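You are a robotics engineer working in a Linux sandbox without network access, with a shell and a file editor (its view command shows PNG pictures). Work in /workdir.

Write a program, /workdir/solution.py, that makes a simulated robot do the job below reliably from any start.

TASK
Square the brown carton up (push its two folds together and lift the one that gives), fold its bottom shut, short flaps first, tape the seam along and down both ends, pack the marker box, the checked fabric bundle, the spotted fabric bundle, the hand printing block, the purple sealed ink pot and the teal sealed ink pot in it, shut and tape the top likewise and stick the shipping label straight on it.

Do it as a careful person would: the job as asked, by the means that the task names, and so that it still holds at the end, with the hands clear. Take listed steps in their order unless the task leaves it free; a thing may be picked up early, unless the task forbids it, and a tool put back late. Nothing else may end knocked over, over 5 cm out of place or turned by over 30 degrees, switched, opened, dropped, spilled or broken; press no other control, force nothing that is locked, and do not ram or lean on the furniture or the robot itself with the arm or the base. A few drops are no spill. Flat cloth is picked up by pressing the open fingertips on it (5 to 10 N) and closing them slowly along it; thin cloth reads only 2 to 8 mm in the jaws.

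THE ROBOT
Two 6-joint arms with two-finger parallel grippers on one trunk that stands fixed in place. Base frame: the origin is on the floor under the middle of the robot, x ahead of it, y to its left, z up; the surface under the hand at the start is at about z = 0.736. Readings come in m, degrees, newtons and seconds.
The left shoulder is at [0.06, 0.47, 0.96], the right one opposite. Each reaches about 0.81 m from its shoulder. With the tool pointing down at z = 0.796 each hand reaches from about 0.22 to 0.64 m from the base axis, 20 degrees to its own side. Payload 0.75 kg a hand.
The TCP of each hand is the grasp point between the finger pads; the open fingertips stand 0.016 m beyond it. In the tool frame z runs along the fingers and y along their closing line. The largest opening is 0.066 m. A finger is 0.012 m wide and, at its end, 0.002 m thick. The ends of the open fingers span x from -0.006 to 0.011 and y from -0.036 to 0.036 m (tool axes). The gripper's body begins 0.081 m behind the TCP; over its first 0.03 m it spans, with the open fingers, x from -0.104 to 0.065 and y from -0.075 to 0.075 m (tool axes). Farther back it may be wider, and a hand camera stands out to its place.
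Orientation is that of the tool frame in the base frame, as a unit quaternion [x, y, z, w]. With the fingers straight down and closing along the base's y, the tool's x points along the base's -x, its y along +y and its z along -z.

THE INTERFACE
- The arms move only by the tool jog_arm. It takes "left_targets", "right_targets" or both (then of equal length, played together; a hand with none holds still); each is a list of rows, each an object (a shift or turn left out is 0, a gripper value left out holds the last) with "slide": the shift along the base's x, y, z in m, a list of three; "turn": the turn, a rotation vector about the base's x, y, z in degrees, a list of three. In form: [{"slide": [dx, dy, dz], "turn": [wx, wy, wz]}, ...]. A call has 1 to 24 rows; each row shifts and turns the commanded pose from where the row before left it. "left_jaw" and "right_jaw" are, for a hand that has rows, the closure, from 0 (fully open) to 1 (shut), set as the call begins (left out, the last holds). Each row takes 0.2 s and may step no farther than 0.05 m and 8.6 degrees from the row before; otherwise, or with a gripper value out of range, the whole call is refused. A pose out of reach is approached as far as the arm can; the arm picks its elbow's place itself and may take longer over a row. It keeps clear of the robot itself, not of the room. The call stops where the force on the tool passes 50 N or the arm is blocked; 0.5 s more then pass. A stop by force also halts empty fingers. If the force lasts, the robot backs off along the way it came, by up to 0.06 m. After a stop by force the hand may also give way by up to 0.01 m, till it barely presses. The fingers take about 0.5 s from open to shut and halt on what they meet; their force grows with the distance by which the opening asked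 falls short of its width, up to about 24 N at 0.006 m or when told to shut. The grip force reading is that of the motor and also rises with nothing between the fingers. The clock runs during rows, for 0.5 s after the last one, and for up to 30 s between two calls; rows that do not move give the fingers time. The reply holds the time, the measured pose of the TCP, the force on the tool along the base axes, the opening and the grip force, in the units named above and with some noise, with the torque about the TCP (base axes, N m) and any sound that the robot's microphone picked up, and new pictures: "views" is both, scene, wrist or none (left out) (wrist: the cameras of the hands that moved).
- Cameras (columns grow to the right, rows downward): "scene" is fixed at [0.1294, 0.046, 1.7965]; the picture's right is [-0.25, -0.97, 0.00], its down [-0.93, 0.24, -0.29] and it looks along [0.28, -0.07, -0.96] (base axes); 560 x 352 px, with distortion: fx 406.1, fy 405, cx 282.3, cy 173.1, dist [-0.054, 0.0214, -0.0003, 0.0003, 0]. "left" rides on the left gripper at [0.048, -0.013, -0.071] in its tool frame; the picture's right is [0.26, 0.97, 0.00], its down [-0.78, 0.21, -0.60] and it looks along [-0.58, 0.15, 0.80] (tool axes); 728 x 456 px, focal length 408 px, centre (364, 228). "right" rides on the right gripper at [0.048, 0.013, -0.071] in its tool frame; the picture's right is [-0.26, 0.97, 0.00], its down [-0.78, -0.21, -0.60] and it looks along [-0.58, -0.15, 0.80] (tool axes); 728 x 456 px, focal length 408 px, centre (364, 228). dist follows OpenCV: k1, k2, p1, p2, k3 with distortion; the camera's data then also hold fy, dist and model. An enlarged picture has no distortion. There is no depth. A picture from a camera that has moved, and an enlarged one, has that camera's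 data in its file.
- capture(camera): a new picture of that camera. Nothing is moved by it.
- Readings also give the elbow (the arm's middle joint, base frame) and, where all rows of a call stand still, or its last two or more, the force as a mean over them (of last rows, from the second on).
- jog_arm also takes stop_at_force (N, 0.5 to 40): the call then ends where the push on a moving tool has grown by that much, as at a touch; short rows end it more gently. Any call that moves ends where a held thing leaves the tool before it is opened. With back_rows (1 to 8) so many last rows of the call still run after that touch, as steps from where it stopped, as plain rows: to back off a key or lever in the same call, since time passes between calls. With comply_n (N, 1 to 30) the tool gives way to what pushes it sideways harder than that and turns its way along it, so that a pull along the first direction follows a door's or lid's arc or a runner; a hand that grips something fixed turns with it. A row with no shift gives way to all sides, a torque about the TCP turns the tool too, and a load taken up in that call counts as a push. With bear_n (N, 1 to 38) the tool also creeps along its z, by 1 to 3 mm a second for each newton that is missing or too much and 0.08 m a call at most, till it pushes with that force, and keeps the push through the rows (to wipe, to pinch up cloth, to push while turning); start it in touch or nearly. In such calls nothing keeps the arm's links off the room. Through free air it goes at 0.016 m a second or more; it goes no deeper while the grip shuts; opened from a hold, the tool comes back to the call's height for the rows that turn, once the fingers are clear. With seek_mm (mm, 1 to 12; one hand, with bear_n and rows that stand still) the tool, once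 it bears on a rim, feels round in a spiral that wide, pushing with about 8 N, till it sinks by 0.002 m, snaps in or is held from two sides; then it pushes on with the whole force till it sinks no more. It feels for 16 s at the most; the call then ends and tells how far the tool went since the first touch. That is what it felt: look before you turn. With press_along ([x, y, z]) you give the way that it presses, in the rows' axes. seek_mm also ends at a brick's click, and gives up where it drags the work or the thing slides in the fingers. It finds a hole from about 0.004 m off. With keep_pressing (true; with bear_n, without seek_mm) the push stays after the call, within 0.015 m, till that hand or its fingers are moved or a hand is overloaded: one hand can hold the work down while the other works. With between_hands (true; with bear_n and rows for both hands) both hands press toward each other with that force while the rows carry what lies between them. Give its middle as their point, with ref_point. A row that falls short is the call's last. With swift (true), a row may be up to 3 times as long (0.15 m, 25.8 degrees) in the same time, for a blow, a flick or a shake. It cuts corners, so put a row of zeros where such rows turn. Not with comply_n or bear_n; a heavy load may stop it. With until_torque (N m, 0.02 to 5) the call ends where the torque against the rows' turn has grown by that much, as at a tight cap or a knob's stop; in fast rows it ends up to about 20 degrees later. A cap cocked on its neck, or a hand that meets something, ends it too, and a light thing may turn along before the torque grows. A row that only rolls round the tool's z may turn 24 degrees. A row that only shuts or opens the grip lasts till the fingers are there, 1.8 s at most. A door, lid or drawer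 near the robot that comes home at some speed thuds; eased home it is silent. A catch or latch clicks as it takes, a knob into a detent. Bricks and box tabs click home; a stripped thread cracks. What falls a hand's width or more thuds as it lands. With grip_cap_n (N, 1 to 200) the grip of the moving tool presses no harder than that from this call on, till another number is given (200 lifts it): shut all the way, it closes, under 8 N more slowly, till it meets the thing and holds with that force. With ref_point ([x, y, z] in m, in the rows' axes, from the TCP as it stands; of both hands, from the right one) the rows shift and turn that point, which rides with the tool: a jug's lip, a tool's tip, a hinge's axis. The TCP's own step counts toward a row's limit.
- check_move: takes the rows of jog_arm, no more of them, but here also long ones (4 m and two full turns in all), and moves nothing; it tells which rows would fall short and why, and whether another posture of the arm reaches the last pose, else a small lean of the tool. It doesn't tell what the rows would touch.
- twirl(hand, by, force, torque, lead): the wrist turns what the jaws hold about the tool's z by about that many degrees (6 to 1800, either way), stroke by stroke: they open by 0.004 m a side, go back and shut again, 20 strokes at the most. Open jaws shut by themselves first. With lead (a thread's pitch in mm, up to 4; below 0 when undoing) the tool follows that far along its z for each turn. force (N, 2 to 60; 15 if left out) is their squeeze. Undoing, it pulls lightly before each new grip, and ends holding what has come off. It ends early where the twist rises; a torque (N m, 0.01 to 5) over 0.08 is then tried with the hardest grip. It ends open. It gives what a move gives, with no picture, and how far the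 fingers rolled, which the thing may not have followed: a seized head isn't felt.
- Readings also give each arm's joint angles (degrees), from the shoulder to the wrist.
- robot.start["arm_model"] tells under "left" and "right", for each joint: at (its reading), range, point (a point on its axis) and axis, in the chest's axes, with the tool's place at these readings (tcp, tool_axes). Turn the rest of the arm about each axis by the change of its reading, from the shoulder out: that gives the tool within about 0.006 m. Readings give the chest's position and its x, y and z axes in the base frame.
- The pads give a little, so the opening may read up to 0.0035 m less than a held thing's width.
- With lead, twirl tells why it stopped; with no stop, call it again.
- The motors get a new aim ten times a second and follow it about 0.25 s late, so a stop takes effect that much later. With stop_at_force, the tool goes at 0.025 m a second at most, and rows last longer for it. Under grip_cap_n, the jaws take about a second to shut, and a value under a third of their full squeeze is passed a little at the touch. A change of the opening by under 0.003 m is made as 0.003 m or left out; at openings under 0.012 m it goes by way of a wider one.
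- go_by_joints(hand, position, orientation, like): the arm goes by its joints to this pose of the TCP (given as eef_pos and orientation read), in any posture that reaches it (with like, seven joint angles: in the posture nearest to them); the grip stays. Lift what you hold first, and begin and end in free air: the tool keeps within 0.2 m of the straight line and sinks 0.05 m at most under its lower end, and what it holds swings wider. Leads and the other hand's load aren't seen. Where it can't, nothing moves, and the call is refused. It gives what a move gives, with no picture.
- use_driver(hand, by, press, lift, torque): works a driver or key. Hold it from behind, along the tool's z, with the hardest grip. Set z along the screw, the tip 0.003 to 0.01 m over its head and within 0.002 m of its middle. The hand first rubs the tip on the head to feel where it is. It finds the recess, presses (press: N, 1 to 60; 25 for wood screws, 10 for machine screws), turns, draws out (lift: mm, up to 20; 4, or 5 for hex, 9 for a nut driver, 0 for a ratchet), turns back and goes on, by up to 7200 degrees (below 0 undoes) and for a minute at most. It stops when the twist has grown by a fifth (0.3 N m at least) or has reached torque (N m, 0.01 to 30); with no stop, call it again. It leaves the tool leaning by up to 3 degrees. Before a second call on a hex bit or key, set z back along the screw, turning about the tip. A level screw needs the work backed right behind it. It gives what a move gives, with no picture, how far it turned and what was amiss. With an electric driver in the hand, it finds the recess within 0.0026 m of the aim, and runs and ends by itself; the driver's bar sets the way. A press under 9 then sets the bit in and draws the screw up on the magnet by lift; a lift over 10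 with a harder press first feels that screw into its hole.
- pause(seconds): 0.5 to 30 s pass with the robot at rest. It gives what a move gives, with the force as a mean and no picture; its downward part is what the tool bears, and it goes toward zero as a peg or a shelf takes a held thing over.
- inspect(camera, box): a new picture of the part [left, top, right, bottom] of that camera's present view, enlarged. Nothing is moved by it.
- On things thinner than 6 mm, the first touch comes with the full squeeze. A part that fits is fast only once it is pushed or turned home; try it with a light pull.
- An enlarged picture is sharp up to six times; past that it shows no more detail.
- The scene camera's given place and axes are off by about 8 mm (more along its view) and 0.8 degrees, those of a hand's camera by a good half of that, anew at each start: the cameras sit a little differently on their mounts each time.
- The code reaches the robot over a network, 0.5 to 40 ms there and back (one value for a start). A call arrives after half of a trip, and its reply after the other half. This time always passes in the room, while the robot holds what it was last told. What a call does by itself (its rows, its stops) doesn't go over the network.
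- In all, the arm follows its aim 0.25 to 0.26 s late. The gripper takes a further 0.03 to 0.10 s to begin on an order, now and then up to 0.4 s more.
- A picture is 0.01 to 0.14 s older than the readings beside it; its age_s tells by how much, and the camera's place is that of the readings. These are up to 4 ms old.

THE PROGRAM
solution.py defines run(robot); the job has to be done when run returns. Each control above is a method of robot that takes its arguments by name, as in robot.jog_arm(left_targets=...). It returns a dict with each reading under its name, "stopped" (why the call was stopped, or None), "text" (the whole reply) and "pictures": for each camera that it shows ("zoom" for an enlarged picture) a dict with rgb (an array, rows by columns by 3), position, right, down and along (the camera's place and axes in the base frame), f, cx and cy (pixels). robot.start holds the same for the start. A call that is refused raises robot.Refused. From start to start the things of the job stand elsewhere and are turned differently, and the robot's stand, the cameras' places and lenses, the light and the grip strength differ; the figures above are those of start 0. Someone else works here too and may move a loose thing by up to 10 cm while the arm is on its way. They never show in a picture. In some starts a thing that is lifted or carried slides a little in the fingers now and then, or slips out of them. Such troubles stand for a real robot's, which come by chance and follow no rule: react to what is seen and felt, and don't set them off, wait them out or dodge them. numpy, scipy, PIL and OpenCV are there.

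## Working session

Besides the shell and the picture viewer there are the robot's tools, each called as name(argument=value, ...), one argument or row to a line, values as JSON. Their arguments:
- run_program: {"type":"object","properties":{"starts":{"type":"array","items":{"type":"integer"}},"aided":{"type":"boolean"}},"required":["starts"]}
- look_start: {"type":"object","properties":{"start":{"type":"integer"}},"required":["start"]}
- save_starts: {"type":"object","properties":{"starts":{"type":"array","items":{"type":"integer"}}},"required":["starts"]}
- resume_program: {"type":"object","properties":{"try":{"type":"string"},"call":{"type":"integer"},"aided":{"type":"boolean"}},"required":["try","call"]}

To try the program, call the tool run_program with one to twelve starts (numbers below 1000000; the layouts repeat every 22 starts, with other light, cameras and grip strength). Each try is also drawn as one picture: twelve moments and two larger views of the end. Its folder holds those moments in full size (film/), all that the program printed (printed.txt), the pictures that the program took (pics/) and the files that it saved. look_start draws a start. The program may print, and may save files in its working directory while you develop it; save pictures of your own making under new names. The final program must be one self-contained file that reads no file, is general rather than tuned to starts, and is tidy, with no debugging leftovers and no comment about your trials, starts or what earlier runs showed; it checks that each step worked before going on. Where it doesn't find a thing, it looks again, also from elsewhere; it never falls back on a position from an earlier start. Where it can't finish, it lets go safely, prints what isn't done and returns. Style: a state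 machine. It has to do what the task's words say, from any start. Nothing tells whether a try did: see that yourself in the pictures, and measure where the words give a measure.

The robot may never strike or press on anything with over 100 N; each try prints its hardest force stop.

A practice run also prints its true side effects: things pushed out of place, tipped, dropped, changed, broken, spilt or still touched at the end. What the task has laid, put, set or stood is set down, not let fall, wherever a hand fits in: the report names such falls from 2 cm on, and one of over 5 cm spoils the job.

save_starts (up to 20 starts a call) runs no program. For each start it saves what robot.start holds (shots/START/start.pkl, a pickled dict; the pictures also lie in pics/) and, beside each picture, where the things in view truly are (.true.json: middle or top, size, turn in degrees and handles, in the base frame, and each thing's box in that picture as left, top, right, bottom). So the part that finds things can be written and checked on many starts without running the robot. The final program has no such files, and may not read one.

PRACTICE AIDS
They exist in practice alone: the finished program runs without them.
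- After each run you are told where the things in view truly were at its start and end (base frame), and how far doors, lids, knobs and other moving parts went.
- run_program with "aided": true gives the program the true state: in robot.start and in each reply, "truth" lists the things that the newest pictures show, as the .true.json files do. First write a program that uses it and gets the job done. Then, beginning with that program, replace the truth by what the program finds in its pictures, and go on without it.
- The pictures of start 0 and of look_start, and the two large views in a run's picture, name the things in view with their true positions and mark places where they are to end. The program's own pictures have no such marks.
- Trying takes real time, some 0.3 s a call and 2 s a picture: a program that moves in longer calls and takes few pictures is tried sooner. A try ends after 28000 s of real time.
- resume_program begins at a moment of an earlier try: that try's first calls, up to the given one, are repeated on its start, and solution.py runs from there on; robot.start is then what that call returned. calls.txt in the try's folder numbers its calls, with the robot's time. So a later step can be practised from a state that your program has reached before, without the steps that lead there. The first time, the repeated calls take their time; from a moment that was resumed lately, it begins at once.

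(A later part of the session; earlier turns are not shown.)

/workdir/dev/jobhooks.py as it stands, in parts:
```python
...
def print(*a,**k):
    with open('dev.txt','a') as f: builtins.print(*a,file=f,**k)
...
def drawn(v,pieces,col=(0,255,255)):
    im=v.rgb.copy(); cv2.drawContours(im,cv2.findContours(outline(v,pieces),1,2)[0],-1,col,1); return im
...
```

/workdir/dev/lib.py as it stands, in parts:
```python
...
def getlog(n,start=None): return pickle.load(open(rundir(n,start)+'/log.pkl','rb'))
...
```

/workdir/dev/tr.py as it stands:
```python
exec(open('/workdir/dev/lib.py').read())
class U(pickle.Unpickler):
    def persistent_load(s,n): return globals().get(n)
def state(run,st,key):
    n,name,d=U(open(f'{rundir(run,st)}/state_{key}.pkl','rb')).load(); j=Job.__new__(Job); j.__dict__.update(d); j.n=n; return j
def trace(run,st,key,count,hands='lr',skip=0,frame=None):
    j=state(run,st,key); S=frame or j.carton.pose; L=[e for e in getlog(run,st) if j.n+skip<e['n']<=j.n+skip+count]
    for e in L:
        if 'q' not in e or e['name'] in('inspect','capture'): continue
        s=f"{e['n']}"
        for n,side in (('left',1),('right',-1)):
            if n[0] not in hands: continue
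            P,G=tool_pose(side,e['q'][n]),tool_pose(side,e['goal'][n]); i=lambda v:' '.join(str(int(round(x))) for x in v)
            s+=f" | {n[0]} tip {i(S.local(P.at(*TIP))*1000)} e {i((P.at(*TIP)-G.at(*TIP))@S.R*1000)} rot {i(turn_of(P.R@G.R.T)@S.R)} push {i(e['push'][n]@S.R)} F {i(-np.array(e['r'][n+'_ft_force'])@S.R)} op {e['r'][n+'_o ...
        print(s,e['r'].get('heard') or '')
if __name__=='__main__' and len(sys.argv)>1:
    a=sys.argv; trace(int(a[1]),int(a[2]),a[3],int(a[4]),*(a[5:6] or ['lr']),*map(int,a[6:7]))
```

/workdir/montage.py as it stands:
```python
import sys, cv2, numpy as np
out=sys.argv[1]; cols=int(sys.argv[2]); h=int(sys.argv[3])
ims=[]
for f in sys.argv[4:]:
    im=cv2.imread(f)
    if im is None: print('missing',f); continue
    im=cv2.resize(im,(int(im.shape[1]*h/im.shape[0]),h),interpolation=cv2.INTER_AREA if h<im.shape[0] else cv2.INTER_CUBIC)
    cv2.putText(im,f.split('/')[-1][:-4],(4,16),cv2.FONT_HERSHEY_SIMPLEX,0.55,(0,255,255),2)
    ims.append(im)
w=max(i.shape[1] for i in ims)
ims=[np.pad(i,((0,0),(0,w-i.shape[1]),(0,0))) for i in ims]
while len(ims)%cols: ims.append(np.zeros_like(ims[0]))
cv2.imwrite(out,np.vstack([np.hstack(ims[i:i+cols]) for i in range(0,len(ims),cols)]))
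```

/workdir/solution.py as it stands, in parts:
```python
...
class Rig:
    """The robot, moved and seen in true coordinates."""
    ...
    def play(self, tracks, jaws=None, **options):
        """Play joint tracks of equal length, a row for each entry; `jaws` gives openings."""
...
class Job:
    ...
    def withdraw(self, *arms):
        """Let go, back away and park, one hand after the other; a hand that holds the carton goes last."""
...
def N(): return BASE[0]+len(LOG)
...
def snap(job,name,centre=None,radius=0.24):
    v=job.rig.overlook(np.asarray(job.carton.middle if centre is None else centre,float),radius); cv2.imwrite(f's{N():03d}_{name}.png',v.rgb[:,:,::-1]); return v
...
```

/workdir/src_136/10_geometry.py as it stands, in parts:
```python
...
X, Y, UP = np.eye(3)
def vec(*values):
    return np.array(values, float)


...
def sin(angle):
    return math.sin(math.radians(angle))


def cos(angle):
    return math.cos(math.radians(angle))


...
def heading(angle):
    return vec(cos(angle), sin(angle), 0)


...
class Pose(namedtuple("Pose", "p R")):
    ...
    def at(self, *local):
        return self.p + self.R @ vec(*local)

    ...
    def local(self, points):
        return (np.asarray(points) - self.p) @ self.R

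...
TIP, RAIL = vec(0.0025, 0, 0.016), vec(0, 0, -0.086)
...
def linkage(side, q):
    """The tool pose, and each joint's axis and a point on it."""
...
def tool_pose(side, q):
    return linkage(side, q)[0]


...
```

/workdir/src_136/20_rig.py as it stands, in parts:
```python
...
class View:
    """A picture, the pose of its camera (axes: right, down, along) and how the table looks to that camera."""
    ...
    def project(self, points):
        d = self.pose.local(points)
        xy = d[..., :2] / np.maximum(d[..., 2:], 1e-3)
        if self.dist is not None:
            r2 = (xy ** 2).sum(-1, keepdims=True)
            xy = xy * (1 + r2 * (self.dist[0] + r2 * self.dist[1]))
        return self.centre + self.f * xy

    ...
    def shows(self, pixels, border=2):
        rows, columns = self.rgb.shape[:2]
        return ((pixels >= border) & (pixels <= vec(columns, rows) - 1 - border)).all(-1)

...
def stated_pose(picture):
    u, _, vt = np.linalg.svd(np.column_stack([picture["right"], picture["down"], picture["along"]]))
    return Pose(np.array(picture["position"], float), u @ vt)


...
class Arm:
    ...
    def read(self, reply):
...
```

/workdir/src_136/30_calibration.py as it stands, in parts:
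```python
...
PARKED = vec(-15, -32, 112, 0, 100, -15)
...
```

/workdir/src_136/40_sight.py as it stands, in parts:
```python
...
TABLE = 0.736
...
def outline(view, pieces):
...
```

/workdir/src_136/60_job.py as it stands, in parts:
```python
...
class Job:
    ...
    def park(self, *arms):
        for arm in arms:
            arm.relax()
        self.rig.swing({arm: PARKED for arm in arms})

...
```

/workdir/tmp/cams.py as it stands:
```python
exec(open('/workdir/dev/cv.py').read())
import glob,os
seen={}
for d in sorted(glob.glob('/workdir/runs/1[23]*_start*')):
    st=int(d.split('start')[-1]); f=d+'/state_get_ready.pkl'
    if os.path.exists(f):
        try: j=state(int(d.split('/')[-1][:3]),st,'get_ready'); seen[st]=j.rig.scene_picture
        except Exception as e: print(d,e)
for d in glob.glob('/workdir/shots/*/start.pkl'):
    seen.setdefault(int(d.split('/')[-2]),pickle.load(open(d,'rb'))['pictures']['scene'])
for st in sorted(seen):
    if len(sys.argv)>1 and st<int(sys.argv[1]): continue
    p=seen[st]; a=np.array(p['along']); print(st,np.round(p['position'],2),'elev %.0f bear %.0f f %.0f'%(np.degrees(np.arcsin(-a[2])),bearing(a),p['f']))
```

save_starts(
  starts=[1060,1061,1062,1063,1064,1065,1066,1067,1068,1069,1070,1071,1072,1073,1074,1075,1076,1077,1078,1079],
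)

```text
shots/1060: start.pkl, pics/000_scene.true.json, pics/000_right.true.json, pics/000_left.true.json
shots/1061: start.pkl, pics/000_scene.true.json, pics/000_right.true.json, pics/000_left.true.json
shots/1062: start.pkl, pics/000_scene.true.json, pics/000_right.true.json, pics/000_left.true.json
shots/1063: start.pkl, pics/000_scene.true.json, pics/000_right.true.json, pics/000_left.true.json
shots/1064: start.pkl, pics/000_scene.true.json, pics/000_right.true.json, pics/000_left.true.json
shots/1065: start.pkl, pics/000_scene.true.json, pics/000_right.true.json, pics/000_left.true.json
shots/1066: start.pkl, pics/000_scene.true.json, pics/000_right.true.json, pics/000_left.true.json
shots/1067: start.pkl, pics/000_scene.true.json, pics/000_right.true.json, pics/000_left.true.json
shots/1068: start.pkl, pics/000_scene.true.json, pics/000_right.true.json, pics/000_left.true.json
shots/1069: start.pkl, pics/000_scene.true.json, pics/000_right.true.json, pics/000_left.true.json
shots/1070: start.pkl, pics/000_scene.true.json, pics/000_right.true.json, pics/000_left.true.json
shots/1071: start.pkl, pics/000_scene.true.json, pics/000_right.true.json, pics/000_left.true.json
shots/1072: start.pkl, pics/000_scene.true.json, pics/000_right.true.json, pics/000_left.true.json
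shots/1073: start.pkl, pics/000_scene.true.json, pics/000_right.true.json, pics/000_left.true.json
shots/1074: start.pkl, pics/000_scene.true.json, pics/000_right.true.json, pics/000_left.true.json
shots/1075: start.pkl, pics/000_scene.true.json, pics/000_right.true.json, pics/000_left.true.json
shots/1076: start.pkl, pics/000_scene.true.json, pics/000_right.true.json, pics/000_left.true.json
shots/1077: start.pkl, pics/000_scene.true.json, pics/000_right.true.json, pics/000_left.true.json
shots/1078: start.pkl, pics/000_scene.true.json, pics/000_right.true.json, pics/000_left.true.json
shots/1079: start.pkl, pics/000_scene.true.json, pics/000_right.true.json, pics/000_left.true.json
```

save_starts(
  starts=[1080,1081,1082,1083,1084,1085,1086,1087,1088,1089,1090,1091,1092,1093,1094,1095,1096,1097,1098,1099],
)

```text
shots/1080: start.pkl, pics/000_scene.true.json, pics/000_right.true.json, pics/000_left.true.json
shots/1081: start.pkl, pics/000_scene.true.json, pics/000_right.true.json, pics/000_left.true.json
shots/1082: start.pkl, pics/000_scene.true.json, pics/000_right.true.json, pics/000_left.true.json
shots/1083: start.pkl, pics/000_scene.true.json, pics/000_right.true.json, pics/000_left.true.json
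shots/1084: start.pkl, pics/000_scene.true.json, pics/000_right.true.json, pics/000_left.true.json
shots/1085: start.pkl, pics/000_scene.true.json, pics/000_right.true.json, pics/000_left.true.json
shots/1086: start.pkl, pics/000_scene.true.json, pics/000_right.true.json, pics/000_left.true.json
shots/1087: start.pkl, pics/000_scene.true.json, pics/000_right.true.json, pics/000_left.true.json
shots/1088: start.pkl, pics/000_scene.true.json, pics/000_right.true.json, pics/000_left.true.json
shots/1089: start.pkl, pics/000_scene.true.json, pics/000_right.true.json, pics/000_left.true.json
shots/1090: start.pkl, pics/000_scene.true.json, pics/000_right.true.json, pics/000_left.true.json
shots/1091: start.pkl, pics/000_scene.true.json, pics/000_right.true.json, pics/000_left.true.json
shots/1092: start.pkl, pics/000_scene.true.json, pics/000_right.true.json, pics/000_left.true.json
shots/1093: start.pkl, pics/000_scene.true.json, pics/000_right.true.json, pics/000_left.true.json
shots/1094: start.pkl, pics/000_scene.true.json, pics/000_right.true.json, pics/000_left.true.json
shots/1095: start.pkl, pics/000_scene.true.json, pics/000_right.true.json, pics/000_left.true.json
shots/1096: start.pkl, pics/000_scene.true.json, pics/000_right.true.json, pics/000_left.true.json
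shots/1097: start.pkl, pics/000_scene.true.json, pics/000_right.true.json, pics/000_left.true.json
shots/1098: start.pkl, pics/000_scene.true.json, pics/000_right.true.json, pics/000_left.true.json
shots/1099: start.pkl, pics/000_scene.true.json, pics/000_right.true.json, pics/000_left.true.json
```

```bash
cd /workdir && python3 tmp/cams.py 1000 | awk '{for(i=1;i<=NF;i++) if($i=="elev") e=$(i+1); if (e<69 || $NF<300) print}'
```

```text
1002 [ 0.25 -0.38  1.82] elev 70 bear 65 f 270
1005 [0.35 0.49 1.61] elev 58 bear -72 f 359
1009 [-0.02  0.53  1.97] elev 59 bear -44 f 452
1010 [ 0.22 -0.35  1.8 ] elev 70 bear 58 f 281
1015 [ 0.35 -0.38  1.83] elev 72 bear 76 f 278
1020 [ 0.03 -0.19  2.13] elev 68 bear 24 f 452
1035 [0.04 0.38 1.62] elev 57 bear -38 f 390
1037 [0.19 0.5  1.69] elev 61 bear -57 f 350
1042 [-0.01 -0.2   2.12] elev 66 bear 23 f 452
1043 [0.11 1.29 1.84] elev 39 bear -71 f 452
1047 [ 0.44 -0.72  1.57] elev 49 bear 87 f 294
1052 [-0.11  0.51  1.36] elev 37 bear -47 f 449
1062 [ 0.14 -0.63  1.63] elev 54 bear 64 f 299
1080 [ 0.3  -0.3   1.81] elev 73 bear 69 f 272
1084 [ 0.23 -0.21  1.83] elev 75 bear 47 f 299
1090 [0.04 0.72 1.38] elev 39 bear -51 f 405
1091 [ 0.38 -0.22  1.86] elev 76 bear 70 f 279
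1095 [0.34 1.   1.59] elev 38 bear -85 f 452
```

```bash
cd /workdir && python3 montage.py tmp/m.png 3 300 $(for s in 1043 1047 1052 1090 1095 1062; do cp shots/$s/pics/000_scene.png tmp/sc$s.png; echo tmp/sc$s.png; done); cat src/50_carton.py | sed -n 1,191p; grep -n "PARKED\|SURVEY" src/[1-3]*.py
```

```text
# -------------------------------------------------------------- the carton
# Its frame has the origin in the middle of the end that it stands on, x toward the back wall, y along the seam
# toward the left wall and z up the walls. `corner` is the angle between its walls: 2 when flat, 90 when square.

HALF_LONG, HALF_WIDE, WALL, FLAP, BOARD = 0.12, 0.085, 0.101, 0.0855, 0.0035
TUBE = WALL + 2 * FLAP
STRADDLE, LEVERED = 55, 46
SEAM = np.arange(-0.11, 0.111, 0.02)
CARD = ("card", "tape")
LEFT, RIGHT, BACK, FRONT = range(4)
OPEN_FLAPS, SHUT_FLAPS = (0,) * 4, (90,) * 4


def lying(x, y, table, yaw, corner):
    """The frame of a carton that lies on its front wall, its middle over (x, y) and its bottom toward the robot."""
    away = heading(yaw)
    return Pose(vec(x, y, table + BOARD + HALF_WIDE * sin(corner)) + away * TUBE / 2,
                np.column_stack([UP, np.cross(UP, away), -away]))


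class Flap:
    """One of the four upper flaps; its fold is 0 when it stands in line with its wall and 90 when it is shut."""

    def __init__(self, index, hinge, inward, up, half_length):
        self.index, self.hinge, self.inward, self.up, self.half_length = index, hinge, inward, up, half_length
        self.axis = np.cross(up, inward)

    def outward(self, fold):
        return self.up * sin(fold) - self.inward * cos(fold)

    def point(self, fold, radius, along):
        """A point of its outer face."""
        return (self.hinge + self.axis * along + radius * (self.up * cos(fold) + self.inward * sin(fold))
                + BOARD * self.outward(fold))

    def sheet(self, fold, length):
        outer = [self.point(fold, radius, along) for radius in (0, length) for along in (-self.half_length, self.half_length)]
        return np.vstack([outer, outer - BOARD * self.outward(fold)])

    def torque(self, fold):
        """About what it takes to crease it (N m)."""
        return np.interp(fold, [0, 5, 22, 55, 75, 90], [0, 1.8, 3.2, 3.9, 3.9, 3.2]) * self.half_length


class Carton(namedtuple("Carton", "pose corner upright")):
    """The carton as it was last seen; it is upright once it stands on its shut bottom."""

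    @property
    def rim(self):
        return WALL + (BOARD if self.upright else FLAP)

    @property
    def lid(self):
        """The frame in the middle of the shut flaps' upper face."""
        return self.pose.moved((self.rim + 0.0015) * UP)

    def end(self, side):
        """The frame in the middle of an end wall's upper edge, with y down that wall."""
        return self.lid.then(Pose(side * (HALF_LONG + BOARD) * Y, rot(X, -90)))

    def before_end(self, side):
        """A hand's pose from which its camera sees the end wall on its side."""
        x, way = (0.05, -120) if side > 0 else (-0.09, 45)
        return self.lid.then(tip_at(vec(x, 0.2 * side, 0.01), pitched(heading(way), 15)))

    @property
    def middle(self):
        return self.pose.at(0, 0, (self.rim + FLAP) / 2)

    @property
    def square(self):
        return abs(self.corner - 90) < 11

    def contains(self, point):
        return (np.abs(self.pose.local(point)[:2]) < (HALF_WIDE, HALF_LONG)).all()

    def sheared(self, corner):
        """The carton as it would stand at another corner angle while its back wall is held."""
        shift = HALF_WIDE * (heading(self.corner - 90) - heading(corner - 90))
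        return Carton(self.pose.moved(self.pose.R @ shift), corner, self.upright)

    @property
    def flaps(self):
        across = heading(self.corner - 90)
        ends = [(sign * HALF_LONG * Y - BOARD * UP, -sign * heading(self.corner), HALF_WIDE) for sign in (1, -1)]
        sides = [(sign * HALF_WIDE * across, -sign * X, HALF_LONG) for sign in (1, -1)]
        return [Flap(index, self.pose.at(*(hinge + self.rim * UP)), self.pose.R @ inward, self.pose.R[:, 2], half_length)
                for index, (hinge, inward, half_length) in enumerate(ends + sides)]

    def pinch(self, side):
        """The right hand's pose on the upright back (1) or front (-1) flap."""
        return self.lid.then(tip_at(vec(side * (HALF_WIDE + BOARD / 2), -0.04, FLAP - 0.035), pitched(Y, 36)))

    @property
    def front_pinch(self):
        """The left hand's pose on the front flap, with its camera upward."""
        flap = self.flaps[FRONT]
        return tip_at(flap.point(0, FLAP - 0.023, 0.025), self.pose.R @ frame(vec(0, -sin(48), -cos(48)), -X))

    def back_pinch(self, bend):
        """The right hand's pose on the back flap with its camera upward, and with that flap bent in."""
        hand = tip_at(vec(HALF_WIDE + BOARD / 2, -0.04, self.rim + FLAP - 0.04), frame(vec(0, sin(30), -cos(30)), X))
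        return self.pose.then(hand.swung(vec(HALF_WIDE, 0, self.rim), Y, -bend))

    def at_corners(self, side, pose, gap=0.0):
        """A hand's pose with its open jaws astride the back left or the front right edge, were the carton at a pose."""
        skew = 18 + 0.45 * pose.yaw
        way = -side * heading(90 - skew)
        between = side * (vec(HALF_WIDE + BOARD, HALF_LONG + BOARD, 0) - WIDE / 2 * heading(skew)) + 0.67 * self.rim * UP
        return pose.then(tip_at(between - 0.003 * way + side * gap * heading(60), pitched(way, 55)))

    def pieces(self, folds=OPEN_FLAPS):
        pieces = [flap.sheet(fold, FLAP) for flap, fold in zip(self.flaps, folds)]
        walls = [flap.sheet(0, -self.pose.local(flap.hinge)[2]) for flap in self.flaps]
        return pieces + ([np.vstack(walls)] if self.upright else walls)


def flat_carton(x, y, yaw, table):
    return [np.vstack(Carton(lying(x, y, table, yaw, 2), 2, False).pieces())]


def straddle(crease, yaw, corner, gap=0.0):
    """Tool poses (left, right) in which the open jaws straddle the two folds of a carton that rests on a crease."""
    left = heading(yaw + 90)
    front = atan2(HALF_WIDE * sin(corner), HALF_LONG + HALF_WIDE * cos(corner)) * np.interp(corner, [2, 20], [0, 1])
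    front += np.interp(corner, [70, 120], [0, 8])
    end = corner - front
    spread = np.interp(corner, [2, 45, 90], [12, 14, 25])
    poses = []
    for side, length, lower, upper in ((1, 2 * HALF_LONG, front, end), (-1, 2 * HALF_WIDE, end, front)):
        out, tilt = side * left, upper + spread
        fold = crease + length * (out * cos(lower) + UP * sin(lower))
        tip = fold + out * gap - UP * np.interp(corner, [18, 30], [0.0015 if side > 0 else 0.003, 0])
        axes = frame(-out * sin(tilt) - UP * cos(tilt), left * cos(tilt) - side * UP * sin(tilt))
        poses.append(tip_at(tip, axes, side * WIDE / 2))
    return poses


def standing_track(q, carton, end):
    """The right arm's joint track that turns the pinched carton to another frame, just clear of the table."""
    start, square = carton.sheared(90).pose, Carton(placed(0, 0, 0, 0), 90, carton.upright)
    corners = np.vstack(square.sheared(min(carton.corner + 16, 90)).pieces())
    middle, final, track = corners.mean(0), posture(-1, end.moved(0.012 * UP).then(square.back_pinch(-7))), []
    for done in np.linspace(0, 1, 37)[1:]:
        even = q + (final - q) * done
        held = square.back_pinch(np.interp(done, [0, 0.3, 1], [-18, -4, -7])).inverse()
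        wanted = start.at(*middle) * (1 - done) + end.at(*middle) * done
        wanted[2] = end.p[2] + np.interp(done, [0, 0.2, 0.5, 1], [0, 0, 0.018, 0.012])

        def miss(arm_joints):
            tube = tool_pose(-1, np.r_[arm_joints, even[3:]]).then(held)
            return np.r_[tube.at(*middle)[:2], tube.points(corners)[:, 2].min()] - wanted

        track.append(np.r_[optimize.least_squares(miss, even[:3]).x, even[3:]])
    return track


def touching(point, outward, axes, aside=0.0):
    """The tool pose in which the edge of a fingertip rests on a face at a point."""
    return tip_at(point + outward * (np.abs(outward @ axes) @ vec(0.006, 0.0012, 0)), axes, aside)


def tape_contrast(view, face, places):
    """How much a face's middle differs from the card on either side, at some places along its y."""
    def shade(y, low, high):
        points = [(side * x, y + along, 0) for side in (1, -1) for x in np.linspace(low, high, 6) for along in (-0.003, 0, 0.003)]
        return np.median(view.shades_at(face.points(points)), axis=0)

    return np.array([norm(shade(y, 0.004, 0.014) - shade(y, 0.042, 0.065)) for y in places])


def at_ends(side, pivot, gap=0.0):
    """A hand's pose with its shut fingers on an end wall; their ends only grip when they meet it nearly square."""
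    outward = side * Y
    return pivot.then(touching((HALF_LONG + BOARD + gap) * outward, outward, pitched(-outward, 83)))


class Stroke(namedtuple("Stroke", "arm flap radius along axes aside", defaults=[0.0])):
    """How a fingertip folds a flap: where it touches the flap, and how the hand is held."""

    def point(self, fold):
        return self.flap.point(fold, self.radius, self.along)

    def pose(self, fold, gap=0.0):
        outward = self.flap.outward(fold)
        return touching(self.point(fold) + gap * outward, outward, self.axes, self.aside)

    def force(self, fold):
        return self.flap.torque(fold) / self.radius
src/30_calibration.py:7:PARKED = vec(-15, -32, 112, 0, 100, -15)
src/30_calibration.py:8:SURVEY = np.array([
src/30_calibration.py:140:    rig.swing({arm: PARKED for arm in rig.arms})
src/30_calibration.py:149:    shots = survey(rig, SURVEY)
src/30_calibration.py:152:        shots += survey(rig, SURVEY + vec(4, -3, 0, 6, -4, 10))
```

View /workdir/tmp/m.png

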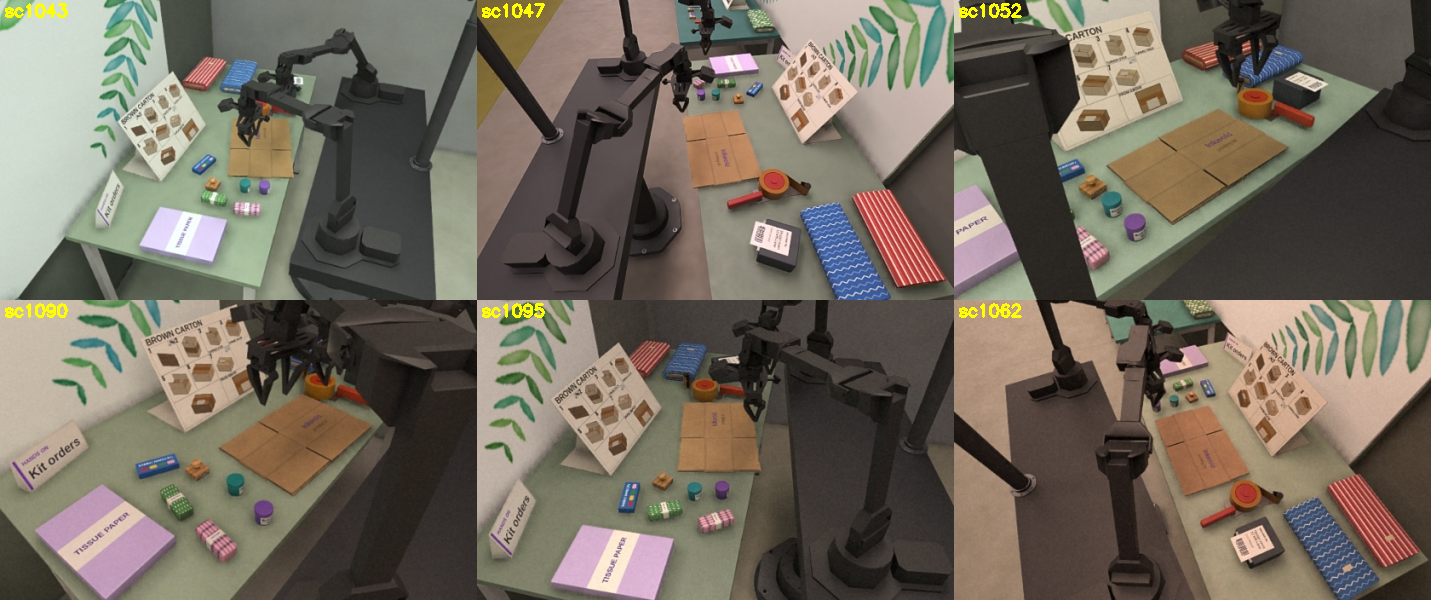

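```bash
cd /workdir && sed -n '95,225p' src/10_geometry.py; sed -n '1,24p;128,164p' src/30_calibration.py
```

```text
        return bearing(self.R[:, 0])

    def at(self, *local):
        return self.p + self.R @ vec(*local)

    def points(self, local):
        return self.p + np.asarray(local) @ self.R.T

    def local(self, points):
        return (np.asarray(points) - self.p) @ self.R

    def then(self, other):
        return Pose(self.p + self.R @ other.p, self.R @ other.R)

    def inverse(self):
        return Pose(-self.R.T @ self.p, self.R.T)

    def moved(self, shift):
        return Pose(self.p + shift, self.R)

    def swung(self, point, axis, angle):
        R = rot(axis, angle)
        return Pose(point + R @ (self.p - point), R @ self.R)

    def toward(self, other, share):
        return Pose(self.p + share * (other.p - self.p), turned(share * turn_of(other.R @ self.R.T)) @ self.R)


def placed(x, y, z, yaw):
    return Pose(vec(x, y, z), rot(UP, yaw))


TIP, RAIL = vec(0.0025, 0, 0.016), vec(0, 0, -0.086)
WIDE, SHUT = 0.066, 0.0
WAYS = np.array([heading(angle) * cos(rise) + UP * sin(rise) for angle in range(0, 360, 5) for rise in (0, 35)] + [UP])


def tip_at(point, axes, aside=0.0):
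    """The tool pose that brings the fingers' end to a place; `aside` picks a point on their closing line."""
    return Pose(point - axes @ (TIP + aside * Y), axes)


def hand_points(opening):
    """Points all over a hand's surface, in its tool frame."""
    points = []
    for side, back in itertools.product((1, -1), np.linspace(0, 0.09, 10)):
        wide, thick = np.interp(back, [0, 0.065], [0.006, 0.027]), np.interp(back, [0, 0.06], [0.002, 0.027])
        points += [(TIP[0] + x, side * (opening / 2 + y), back) for x in (-wide, 0, wide) for y in (0, thick)]
    points += itertools.product((-0.018, 0.018), np.linspace(-0.075, 0.075, 11), (0.09, 0.114))
    for x, back in ((0.04, 0.086), (0.064, 0.086), (0.064, 0.108), (-0.05, 0.11), (-0.078, 0.11), (-0.106, 0.112), (-0.115, 0.133)):
        points += [(x, y, back) for y in (-0.024, 0, 0.024)]
    return np.array(points) * vec(1, 1, -1) + TIP * UP


def clearance(points, pieces):
    """About how far the points keep from the nearest of some convex pieces that stand on the table."""
    extents = points @ WAYS.T
    return float(min((extents - (piece @ WAYS.T).max(0)).max(1).min() for piece in pieces))


# -------------------------------------------------------------- kinematics
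# Joint vectors leave out the fixed third joint. `side` is 1 for the left arm and -1 for the right.

JOINT_RANGE = np.array([[-175, 175], [-104, 70], [2, 178], [-175, 175], [-105, 126], [-175, 175]], float)
UPPER_ARM, FOREARM, HAND = vec(0.06, 0, 0.3), 0.3, 0.1997


def shoulder(side):
    return vec(0.06, 0.47 * side, 0.96)


def linkage(side, q):
    """The tool pose, and each joint's axis and a point on it."""
    waist = rot(UP, -side * q[0])
    upper = waist @ rot(Y, q[1])
    fore = upper @ rot(Y, q[2])
    rolled = fore @ rot(UP, -side * q[3])
    tool = rolled @ rot(Y, q[4]) @ rot(UP, -side * q[5])
    elbow = shoulder(side) + upper @ UPPER_ARM
    wrist = elbow + fore[:, 2] * FOREARM
    axes = np.array([-side * UP, waist[:, 1], waist[:, 1], -side * fore[:, 2], rolled[:, 1], -side * tool[:, 2]])
    points = np.array([shoulder(side), shoulder(side), elbow, wrist, wrist, wrist])
    return Pose(wrist + tool[:, 2] * HAND, tool), axes, points


def tool_pose(side, q):
    return linkage(side, q)[0]


def joints_for(side, pose, near=None):
    """Joint angles for a tool pose, and how far they stay inside their ranges (negative out of reach)."""
    d = pose.at(0, 0, -HAND) - shoulder(side)
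    a, b = norm(UPPER_ARM), FOREARM
    c = min(max(norm(d), 0.02), a + b - 1e-6)
    crank = atan2(UPPER_ARM[0], UPPER_ARM[2])
    lift = atan2(norm(d[:2]), d[2]) - math.degrees(math.acos((a * a + c * c - b * b) / (2 * a * c))) - crank
    bend = 180 - math.degrees(math.acos((a * a + b * b - c * c) / (2 * a * b))) + crank
    W = (rot(UP, bearing(d)) @ rot(Y, lift + bend)).T @ pose.R
    q = vec(-side * bearing(d), lift, bend, -side * atan2(W[1, 2], W[0, 2]),
            atan2(norm(W[:2, 2]), W[2, 2]), -side * atan2(W[2, 1], -W[2, 0]))
    if near is not None:
        flipped = q * vec(1, 1, 1, 1, -1, 1) + vec(0, 0, 0, 180, 0, 180)
        q = min((near + wrap(option - near) for option in (q, flipped)), key=lambda o: np.abs(o - near).sum())
    margin = min((q - JOINT_RANGE[:, 0]).min(), (JOINT_RANGE[:, 1] - q).min())
    return q, float(min(margin, 1000 * (a + b - norm(d))))


def posture(side, pose, bend=1):
    """Joint angles for a tool pose, with the wrist bent down (1) or up (-1)."""
    q = joints_for(side, pose)[0]
    if bend < 0:
        q = wrap(q * vec(1, 1, 1, 1, -1, 1) + vec(0, 0, 0, 180, 0, 180))
    return q


def ease(q):
    """How far a posture stays from the joints' ends, from a stretched elbow and from a straight wrist."""
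    return float(min((q - JOINT_RANGE[:, 0]).min() - 8, (JOINT_RANGE[:, 1] - q).min() - 8, q[2] - 42, abs(q[4]) - 12))


def weight_torques(side, q):
    """The torques (N m) with which the arm's own weight loads its joints."""
    tool, axes, points = linkage(side, q)
    base, elbow, wrist = points[1:4]
    masses = ((1, 0.8, base + 0.63 * (elbow - base)), (2, 0.33, elbow + 0.37 * (wrist - elbow)),
              (3, 0.42, elbow + 0.83 * (wrist - elbow)), (4, 0.12, tool.at(0, 0, -0.153)),
              (5, 0.55, tool.at(-0.012, 0, -0.1)))
    torques = np.zeros(6)
    for joint, mass, centre in masses:
        torques[:joint + 1] += (np.cross(centre - points, -9.81 * mass * UP) * axes).sum(1)[:joint + 1]
    return torques


# ------------------------------------------------------------- calibration
# The joints' zeros and the cameras' mounts are off. They are found by matching features between pictures
# taken in many postures and adjusting the errors and the features' places until all pictures agree.

PARKED = vec(-15, -32, 112, 0, 100, -15)
SURVEY = np.array([
    (-9, 14, 120, 77, 86, -42), (-4, 2, 143, 104, 63, -46), (-14, -16, 131, 91, 54, 63), (-9, -1, 125, 105, 50, 69),
    (31, 24, 50, 43, 93, 77), (22, 36, 33, 45, 107, 78), (62, -4, 92, -28, 63, 138), (61, -5, 146, -101, 52, 37),
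    (36, 45, 27, -16, 111, -37), (49, 23, 47, -20, 96, -109), (69, -2, 98, -75, 71, -126),
    (62, -13, 131, -98, 40, -118), (25, -10, 105, 0, 70, 0), (5, 0, 100, 10, 100, -20)], float)
ERROR_SPREAD = np.r_[np.tile([4.0] * 5 + [2.0] + [0.004] * 3 + [0.4] * 3, 2), [0.008] * 3 + [0.8] * 3]


class Shot:
    """A picture's features, and how its camera's pose follows from the errors (left arm, right arm, scene)."""

    def __init__(self, picture, arm=None):
        self.picture, self.stated = picture, stated_pose(picture)
        self.side, self.q = (arm.side, arm.read_q) if arm else (0, None)
        self.columns = {1: slice(0, 12), -1: slice(12, 24), 0: slice(24, 30)}[self.side]
        grey = cv2.cvtColor(picture["rgb"], cv2.COLOR_RGB2GRAY)
        grey = cv2.convertScaleAbs(grey, alpha=220 / max(np.percentile(grey, 99), 60))
        errors = errors + change
        places = places - solved[:, :, 30] - solved[:, :, :30] @ change
    return errors, np.bincount(shot_of[np.linalg.norm(miss, axis=1) < 2], minlength=len(shots))


def survey(rig, postures):
    """Shots from both hands in the given postures, then from the scene camera with the arms parked."""
    shots = []
    for q in postures:
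        rig.swing({arm: q for arm in rig.arms})
        rig.hold(*rig.arms, rows=2, views="wrist")
        shots += [Shot(rig.reply["pictures"][arm.name], arm) for arm in rig.arms]
    rig.swing({arm: PARKED for arm in rig.arms})
    for centre in ((0.77, 0.1, 0.86), (0.77, -0.1, 0.86), (0.55, 0.32, 0.75), (0.38, 0.32, 0.75), (0.43, -0.05, 0.75),
                   (0.45, -0.45, 0.78), (0.7, -0.55, 0.78), (0.87, 0.48, 0.78)):
        shots.append(Shot(rig.enlarge(vec(*centre), 0.13)))
    return shots


def calibrate(rig):
    """Find and apply the errors, and learn how the table looks to each camera. Returns the views taken."""
    shots = survey(rig, SURVEY)
    errors, sightings = adjust(shots)
    if np.median(sightings) < 30:
        shots += survey(rig, SURVEY + vec(4, -3, 0, 6, -4, 10))
        errors, sightings = adjust(shots)
    if np.median(sightings) < 15:
        raise Trouble("the cameras' pictures do not fit together")
    for arm, error in zip(rig.arms, errors[:24].reshape(2, 12)):
        arm.goal_q, arm.error = arm.goal_q + error[:6] - arm.error[:6], error
    rig.scene_error = errors[24:]
    views = {side: [shot.view(errors) for shot in shots if shot.side == side] for side in (1, -1, 0)}
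    rig.left.tint, rig.right.tint, rig.scene_tint = tints = [table_tint(group) for group in views.values()]
    for group, tint in zip(views.values(), tints):
        for view in group:
            view.tint = tint
    return views[1] + views[-1]
```

```bash
cd /workdir && cat > tmp/park.py <<'E'
import io,contextlib
with contextlib.redirect_stdout(io.StringIO()): exec(open('/workdir/tmp/cams.py').read())
BALL=np.array([heading(a)*cos(r)+UP*sin(r) for a in range(0,360,45) for r in (-50,0,50)])
def arm_pieces(side,q):
    tool,_,P=linkage(side,q)
    knots=[(P[0],0.03),(P[2],0.045),(P[3],0.045),(tool.at(*RAIL),0.07),(tool.at(*TIP),0.025)]
    return [np.vstack([p+r*BALL for p,r in pair]) for pair in zip(knots,knots[1:])]
W=np.array(list(itertools.product(np.linspace(0.3,0.6,5),np.linspace(-0.5,0.4,13),[TABLE+0.02]))+list(itertools.product(np.linspace(0.3,0.52,5),np.linspace(-0.18,0.12,7),[TABLE+0.1,TABLE+0.2])))
def hid(v,side,q):
    px=v.project(W); ok=v.shows(px); c,r=np.int32(px[ok]).T
    return outline(v,arm_pieces(side,q))[r,c].mean()
if __name__=='__main__':
  ims=[]
  for st in sorted(seen):
    p=seen[st]; v=View(p,stated_pose(p))
    for side in (1,-1):
        h=[hid(v,side,PARKED+vec(d,0,0,0,0,0)) for d in (0,-20,-40,-60,-80,-100)]
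        f=[hid(v,side,vec(-15+d,-70,150,0,100,-15)) for d in (30,0,-30,-60)]
        if h[0]>0.04: print(st,side,np.round(p['position'],2),np.round(h,2),np.round(f,2))
    if st in (1043,1047,1052,1090):
        s=pickle.load(open(f'/workdir/shots/{st}/start.pkl','rb'))
        cv2.imwrite(f'/workdir/tmp/sc{st}.png',drawn(v,[x for n,side in (('left',1),('right',-1)) for x in arm_pieces(side,np.delete(s[n+'_joint angles'],2))])[:,:,::-1])
E
python3 tmp/park.py; python3 montage.py tmp/m.png 2 352 tmp/sc{1043,1047,1052,1090}.png
```

```text
52 1 [-0.19  1.28  1.79] [0.67 0.7  0.7  0.51 0.23 0.12] [0.07 0.05 0.04 0.02]
1043 1 [0.11 1.29 1.84] [0.37 0.22 0.04 0.   0.   0.  ] [0. 0. 0. 0.]
1052 1 [-0.11  0.51  1.36] [0.66 0.9  0.94 0.87 0.6  0.29] [0.1  0.1  0.13 0.28]
1062 -1 [ 0.14 -0.63  1.63] [0.08 0.04 0.   0.   0.   0.  ] [0. 0. 0. 0.]
1090 1 [0.04 0.72 1.38] [0.68 0.84 0.99 1.   0.33 0.07] [0.03 0.03 0.   0.  ]
```

View /workdir/tmp/m.png

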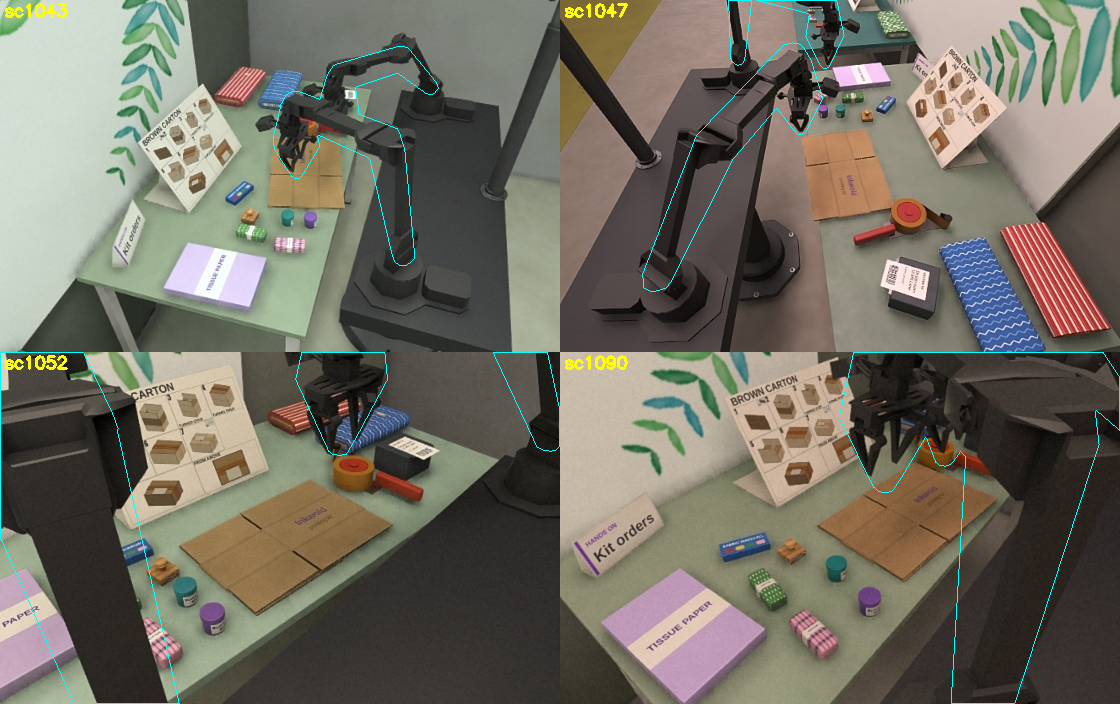

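```bash
cd /workdir && cat > tmp/park2.py <<'E'
__name__='x'; exec(open('/workdir/tmp/park.py').read())
for a,b,c in ((-50,145,20),(-60,150,20),(-70,155,20),(-80,165,20)):
    q=vec(0,a,b,0,c,-15); P=linkage(1,q); print((a,b,c),'elbow',P[2][2].round(2),'wrist',P[2][3].round(2),'tcp',P[0].p.round(2))
    for st in (52,1043,1052,1090):
        p=seen[st]; v=View(p,stated_pose(p)); print('   ',st,np.round([hid(v,1,q+vec(d,0,0,0,0,0)) for d in (45,25,5,-15,-35,-55)],2))
E
python3 tmp/park2.py; sed -n '128,166p' runs/136_start51/dev.txt | cut -c1-150
```

```text
(-50, 145, 20) elbow [-0.13  0.47  1.2 ] wrist [0.17 0.47 1.17] tcp [0.35 0.47 1.09]
    52 [0.34 0.44 0.41 0.33 0.25 0.19]
    1043 [0.12 0.21 0.18 0.12 0.06 0.02]
    1052 [0.27 0.1  0.1  0.13 0.21 0.46]
    1090 [0.59 0.71 0.61 0.45 0.33 0.16]
(-60, 150, 20) elbow [-0.17  0.47  1.16] wrist [0.13 0.47 1.16] tcp [0.32 0.47 1.09]
    52 [0.27 0.36 0.33 0.27 0.2  0.16]
    1043 [0.05 0.13 0.13 0.08 0.04 0.  ]
    1052 [0.26 0.13 0.1  0.1  0.12 0.19]
    1090 [0.5  0.61 0.5  0.34 0.25 0.1 ]
(-70, 155, 20) elbow [-0.2   0.47  1.12] wrist [0.1  0.47 1.15] tcp [0.29 0.47 1.09]
    52 [0.24 0.27 0.26 0.2  0.16 0.1 ]
    1043 [0.01 0.08 0.07 0.05 0.02 0.  ]
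    1052 [0.23 0.13 0.08 0.07 0.08 0.1 ]
    1090 [0.38 0.5  0.38 0.28 0.16 0.08]
(-80, 165, 20) elbow [-0.23  0.47  1.07] wrist [0.07 0.47 1.1 ] tcp [0.27 0.47 1.05]
    52 [0.09 0.11 0.12 0.1  0.07 0.04]
    1043 [0.   0.02 0.01 0.01 0.01 0.  ]
    1052 [0.13 0.11 0.07 0.04 0.02 0.02]
    1090 [0.1  0.13 0.12 0.1  0.05 0.02]
       
== 631 take_gun1 t=941 k=0.62
    tape g scene [-0. -0.] 1 hand [-5.  0.] 1 sh 0.74
   red 0.22
== 647 tape_near_end1 t=962 k=0.62
   gun err [-3.  2.  3.] 88
   near end rips 2 snaps 0 calls 8 [   1. -132.   -9.]
== 661 tape_seam1 t=982 k=0.62
   near half rips 7 snaps 0 calls 15 [-2. 16.  8.]
      lid l lag [ 0. -1.  1.]
   far half rips 5 snaps 0 calls 15 [ -4. 130.   4.]
== 704 tape_far_end1 t=1033 k=0.62
   far end rips 3 snaps 0 calls 8 [ -2. 134. -43.]
       
== 717 put_gun_back1 t=1052 k=0.62
== 733 check_tape1 t=1084 k=0.62
      card 0.98 table 0.014   734  seen [ 0.401 -0.029] 53 th 90/None err [-1. -1.  2.] 0.8 t90 
      contrast 0.10 0.18
      contrast 0.73 0.78
      contrast 0.13 0.14
== 738 take_label t=1092 k=0.62
      card 0.98 table 0.015   739  seen [ 0.401 -0.03 ] 53 th 90/None err [-2. -1.  2.] 0.8 t90 
      site off 14 2
    shippi scene [-1.  1.] 0 hand [-1.  1.] 0 sh 0.99
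    lh [1.3 0.5 0.7]
== 754 lay_label t=1113 k=0.62
    cc [ 0.1 -0.3  0.2]
    lh [0.3 3.  1.8]
== 766 press_label t=1130 k=0.62
== 791 check_label t=1175 k=0.62
      card 0.78 table 0.013   792  seen [ 0.39  -0.014] 49 th 90/None err [-1. -2.  2.] 0.9 t90 
   794 done [-29.   2.  -1.] 1 0 [-1.  0.] op 0.01 e [-1.  1.  1.]
check_label: the label is not straight on the carton
== 794 review_label t=1175 k=0.62
== 795 press_label1 t=1176 k=0.62
== 815 check_label1 t=1209 k=0.62
      card 0.78 table 0.012   816  seen [ 0.379 -0.007] 47 th 90/None err [-2. -2.  2.] 0.7 t90 
   818 done [-29.   2.  -1.] 1 0 [-1. -1.] op 0.01 e [-1.  0.  1.]
check_label: the label is not straight on the carton
```

```bash
cd /workdir && cat > tmp/lb.py <<'E'
exec(open('/workdir/dev/cv.py').read())
for x in sys.argv[1:]:
  run,st=map(int,x.split('_')); j=state(run,st,'lay_label'); B=j.label_place; e_=state(run,st,'check_label').n; print(x); last=None
  for e in getlog(run,st):
    if j.n+7<e['n']<=e_ and e['name']=='jog_arm':
        T={t['name']:t for t in e['r'].get('truth') or []}; c,l=T.get('brown carton'),T.get('shipping label'); i=lambda v:' '.join(str(int(round(x))) for x in v)
        s=f"{e['n']} carton {i(B.local(c['centre'])*1000)} {c['yaw']:.0f} label {i(B.local(l['centre'])*1000)} {l['yaw']:.0f}"
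        for n,side in (('left',1),('right',-1)):
            if n+'_targets' in e['kw']:
                P,G=tool_pose(side,e['q'][n]),tool_pose(side,e['goal'][n]); s+=f" | {n[0]} tip {i(B.local(P.at(*TIP))*1000)} e {i((P.at(*TIP)-G.at(*TIP))@B.R*1000)}"
        print(s)
E
python3 tmp/lb.py 136_51 136_44
```

```text
136_51
762 carton -25 133 -54 -38 label 11 1 52 -126 | r tip -39 -16 72 e -1 0 2
763 carton -25 133 -54 -38 label 11 1 49 -126 | r tip -38 -16 70 e 0 0 0
764 carton -25 133 -54 -38 label 10 0 50 -126 | r tip -40 -16 70 e -2 0 0
765 carton -25 133 -54 -38 label 12 1 50 -127 | r tip -38 -16 70 e 0 0 0
766 carton -25 133 -54 -38 label -2 1 7 -127 | r tip -54 -20 12 e 0 -2 1
767 carton -25 133 -54 -38 label -2 1 7 -127 | l tip 32 -16 116 e -4 -5 1
768 carton -25 133 -54 -38 label -2 1 7 -127 | l tip 8 0 16 e -2 0 0
769 carton -27 133 -54 -38 label -7 1 7 -127 | l tip 13 5 5 e 3 5 1
770 carton -28 134 -54 -38 label -6 2 6 -126 | r tip -57 -20 12 e -3 -2 -2
771 carton -28 134 -54 -38 label -7 1 0 -126 | r tip -67 -47 13 e -1 1 -1
772 carton -28 134 -54 -38 label -7 1 0 -126 | r tip -47 -77 134 e -1 1 0
773 carton -28 134 -54 -38 label -7 1 0 -126 | r tip 81 -77 174 e 1 -2 -1
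775 carton -28 134 -54 -38 label -7 1 -1 -126 | r tip 140 -442 238 e -1 1 -1
776 carton -28 132 -54 -38 label -8 1 -1 -126 | l tip 46 2 16 e -1 2 0
777 carton -26 131 -54 -38 label -5 -1 -1 -126 | l tip 47 2 4 e 0 2 -1
778 carton -29 134 -54 -39 label -11 2 -1 -127 | l tip 29 0 14 e 0 0 -2
779 carton -27 133 -54 -39 label -8 1 -1 -127 | l tip 28 1 3 e -1 1 -1
780 carton -38 137 -54 -41 label -24 5 -1 -129 | l tip -10 2 15 e 0 2 -1
781 carton -36 136 -54 -41 label -22 4 -1 -129 | l tip -12 1 4 e -2 1 -1
782 carton -40 140 -54 -42 label -28 8 -1 -130 | l tip -30 3 12 e -1 3 -4
783 carton -38 139 -54 -42 label -26 6 -1 -130 | l tip -29 2 4 e 0 2 0
784 carton -40 141 -54 -42 label -28 8 -1 -130 | l tip -49 2 15 e -2 2 -1
785 carton -38 139 -54 -42 label -26 6 -1 -130 | l tip -48 2 3 e -1 2 -1
786 carton -38 139 -54 -42 label -26 6 -1 -130 | l tip -48 2 4 e -1 2 0
787 carton -38 139 -54 -42 label -26 6 -1 -130 | l tip -47 3 4 e 0 3 0
788 carton -38 139 -54 -42 label -26 6 -1 -130 | l tip -86 15 58 e 0 1 0
789 carton -38 139 -54 -42 label -26 6 -1 -130 | l tip -86 15 223 e -1 1 1
790 carton -38 139 -54 -42 label -26 6 -1 -130 | l tip -484 380 238 e 1 -3 -1
136_44
754 carton -16 134 -54 -36 label 12 -1 52 -126 | r tip -39 -18 72 e 1 0 2
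755 carton -16 134 -54 -36 label 13 -2 51 -127 | r tip -39 -19 71 e 1 0 1
756 carton -16 134 -54 -36 label 10 0 48 -126 | r tip -42 -18 68 e -2 0 -2
757 carton -16 134 -54 -36 label 12 0 50 -126 | r tip -40 -18 70 e 0 0 0
758 carton -16 134 -54 -36 label -1 2 7 -127 | r tip -55 -21 11 e 1 -1 0
759 carton -16 134 -54 -36 label -1 2 7 -127 | l tip 34 -13 116 e -2 -2 0
760 carton -16 134 -54 -36 label -1 2 7 -127 | l tip 8 1 16 e -2 1 0
761 carton -16 134 -54 -36 label -2 1 6 -128 | l tip 11 1 8 e 1 1 4
762 carton -16 134 -54 -36 label -2 1 6 -126 | r tip -56 -21 13 e 0 0 -1
763 carton -16 134 -54 -36 label -3 2 1 -126 | r tip -68 -50 15 e 0 1 1
764 carton -16 134 -54 -36 label -3 2 1 -126 | r tip -49 -81 136 e -1 0 2
765 carton -16 134 -54 -36 label -3 2 1 -126 | r tip 78 -80 176 e -1 -2 -1
767 carton -16 134 -54 -36 label -3 2 0 -126 | r tip 136 -449 241 e -1 0 0
768 carton -14 133 -54 -35 label 3 1 -1 -125 | l tip 46 2 16 e -1 2 0
769 carton -12 132 -54 -35 label 5 0 -1 -125 | l tip 48 1 5 e 1 1 1
770 carton -15 136 -54 -36 label -1 3 -1 -126 | l tip 28 1 16 e -1 1 0
771 carton -14 134 -54 -36 label 1 2 -1 -126 | l tip 28 1 5 e -1 1 1
772 carton -20 140 -54 -39 label -12 6 -1 -129 | l tip -10 1 15 e 0 1 -1
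773 carton -19 138 -54 -38 label -10 5 -1 -128 | l tip -11 1 5 e -1 1 1
774 carton -21 141 -54 -39 label -16 7 -1 -130 | l tip -29 1 16 e 0 1 -1
775 carton -19 140 -54 -39 label -12 6 -1 -129 | l tip -29 1 5 e 0 1 1
776 carton -21 141 -54 -40 label -16 7 -1 -130 | l tip -48 1 15 e -1 1 -1
777 carton -19 140 -54 -40 label -14 6 -1 -130 | l tip -47 1 5 e 0 1 1
778 carton -19 140 -54 -40 label -14 6 -1 -130 | l tip -48 1 6 e -1 1 2
779 carton -23 135 -54 -39 label -15 1 -1 -129 | l tip -47 2 6 e 0 2 2
780 carton -23 135 -54 -39 label -15 1 -1 -129 | l tip -86 16 57 e -1 2 -1
781 carton -23 135 -54 -39 label -15 1 -1 -129 | l tip -86 17 221 e 0 3 -2
782 carton -23 135 -54 -39 label -15 1 -1 -129 | l tip -473 389 240 e 0 -1 -1
```

```bash
cd /workdir && cat dev/mk.sh; cat dev/ed.py; cat > dev/x.py <<'E'
def patch(j):
    sw=Rig.swing
    def swing(rig,postures,speed=0.2,**o):
        if not j.gun_in_hand: return sw(rig,postures,speed,**o)
        r=rig.right; q=postures[r]; print('target',q.round(1))
        for k in range(7):
            try: rig.play({r:[r.goal_q+vec(0,-0.5,0,0,0,0),r.goal_q+vec(0,-1,0,0,0,0)]})
            except Trouble as t: print(t)
            print(N(),r.goal_q.round(1)[:3],r.q.round(1)[:3],rig.reply['right_ft_force'])
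        for rows in (12,6,3):
            try: rig.play({r:np.linspace(r.goal_q,r.goal_q+vec(0,-6,0,0,0,0),rows+1)[1:]})
            except Trouble as t: print(t)
            print(N(),rows,r.goal_q.round(1)[:3],r.q.round(1)[:3],rig.reply['right_ft_force'])
        l=rig.left; j.gun_in_hand=None; j.withdraw(l)
        for q in ((-15,-55,135,0,25,-15),(-15,-80,165,0,20,-15),(-45,-80,165,0,20,-15),PARKED):
            try: sw(rig,{l:vec(*q)})
            except Trouble as t: print(t)
            print(N(),l.goal_q.round(1),l.q.round(1),rig.reply['left_ft_force']); snap(j,'f',vec(0.2,0.47,0.9),0.6)
        raise KeyError
    Rig.swing=swing
E
dev/mk.sh "RESUME=('136_start41','take_gun1'); STOP='REVIEW tape_near_end1'" dev/x.py; tail -5 solution.py
```

```text
#!/bin/bash
# mk.sh 'python config lines' [extra files]
cd /workdir/dev; c="$1"; shift; (cat ../src/*.py jobhooks.py "$@"; echo; echo "$c") > ../solution.py; python3 -m py_compile ../solution.py
def sub(p,a,b,count=1):
    p='/workdir/'+p if '/' in p else [f for f in __import__('glob').glob('/workdir/src/*.py') if p in f][0]
    s=open(p).read(); assert a in s,('missing',a[:70]); assert count!=1 or s.count(a)==1,('many',a[:70]); open(p,'w').write(s.replace(a,b))
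def span(p,a,b,new):
    p='/workdir/'+p if '/' in p else [f for f in __import__('glob').glob('/workdir/src/*.py') if p in f][0]
    s=open(p).read(); i=s.index(a); j=s.index(b,i) if b else len(s); open(p,'w').write(s[:i]+new+s[j:])
        print('end',N())
    except Exception: print(traceback.format_exc()[-900:])
    finally: pickle.dump(LOG,open('log.pkl','wb')); pickle.dump(VIEWS,open('views.pkl','wb'))

RESUME=('136_start41','take_gun1'); STOP='REVIEW tape_near_end1'cat: dev/x.py: No such file or directory
```

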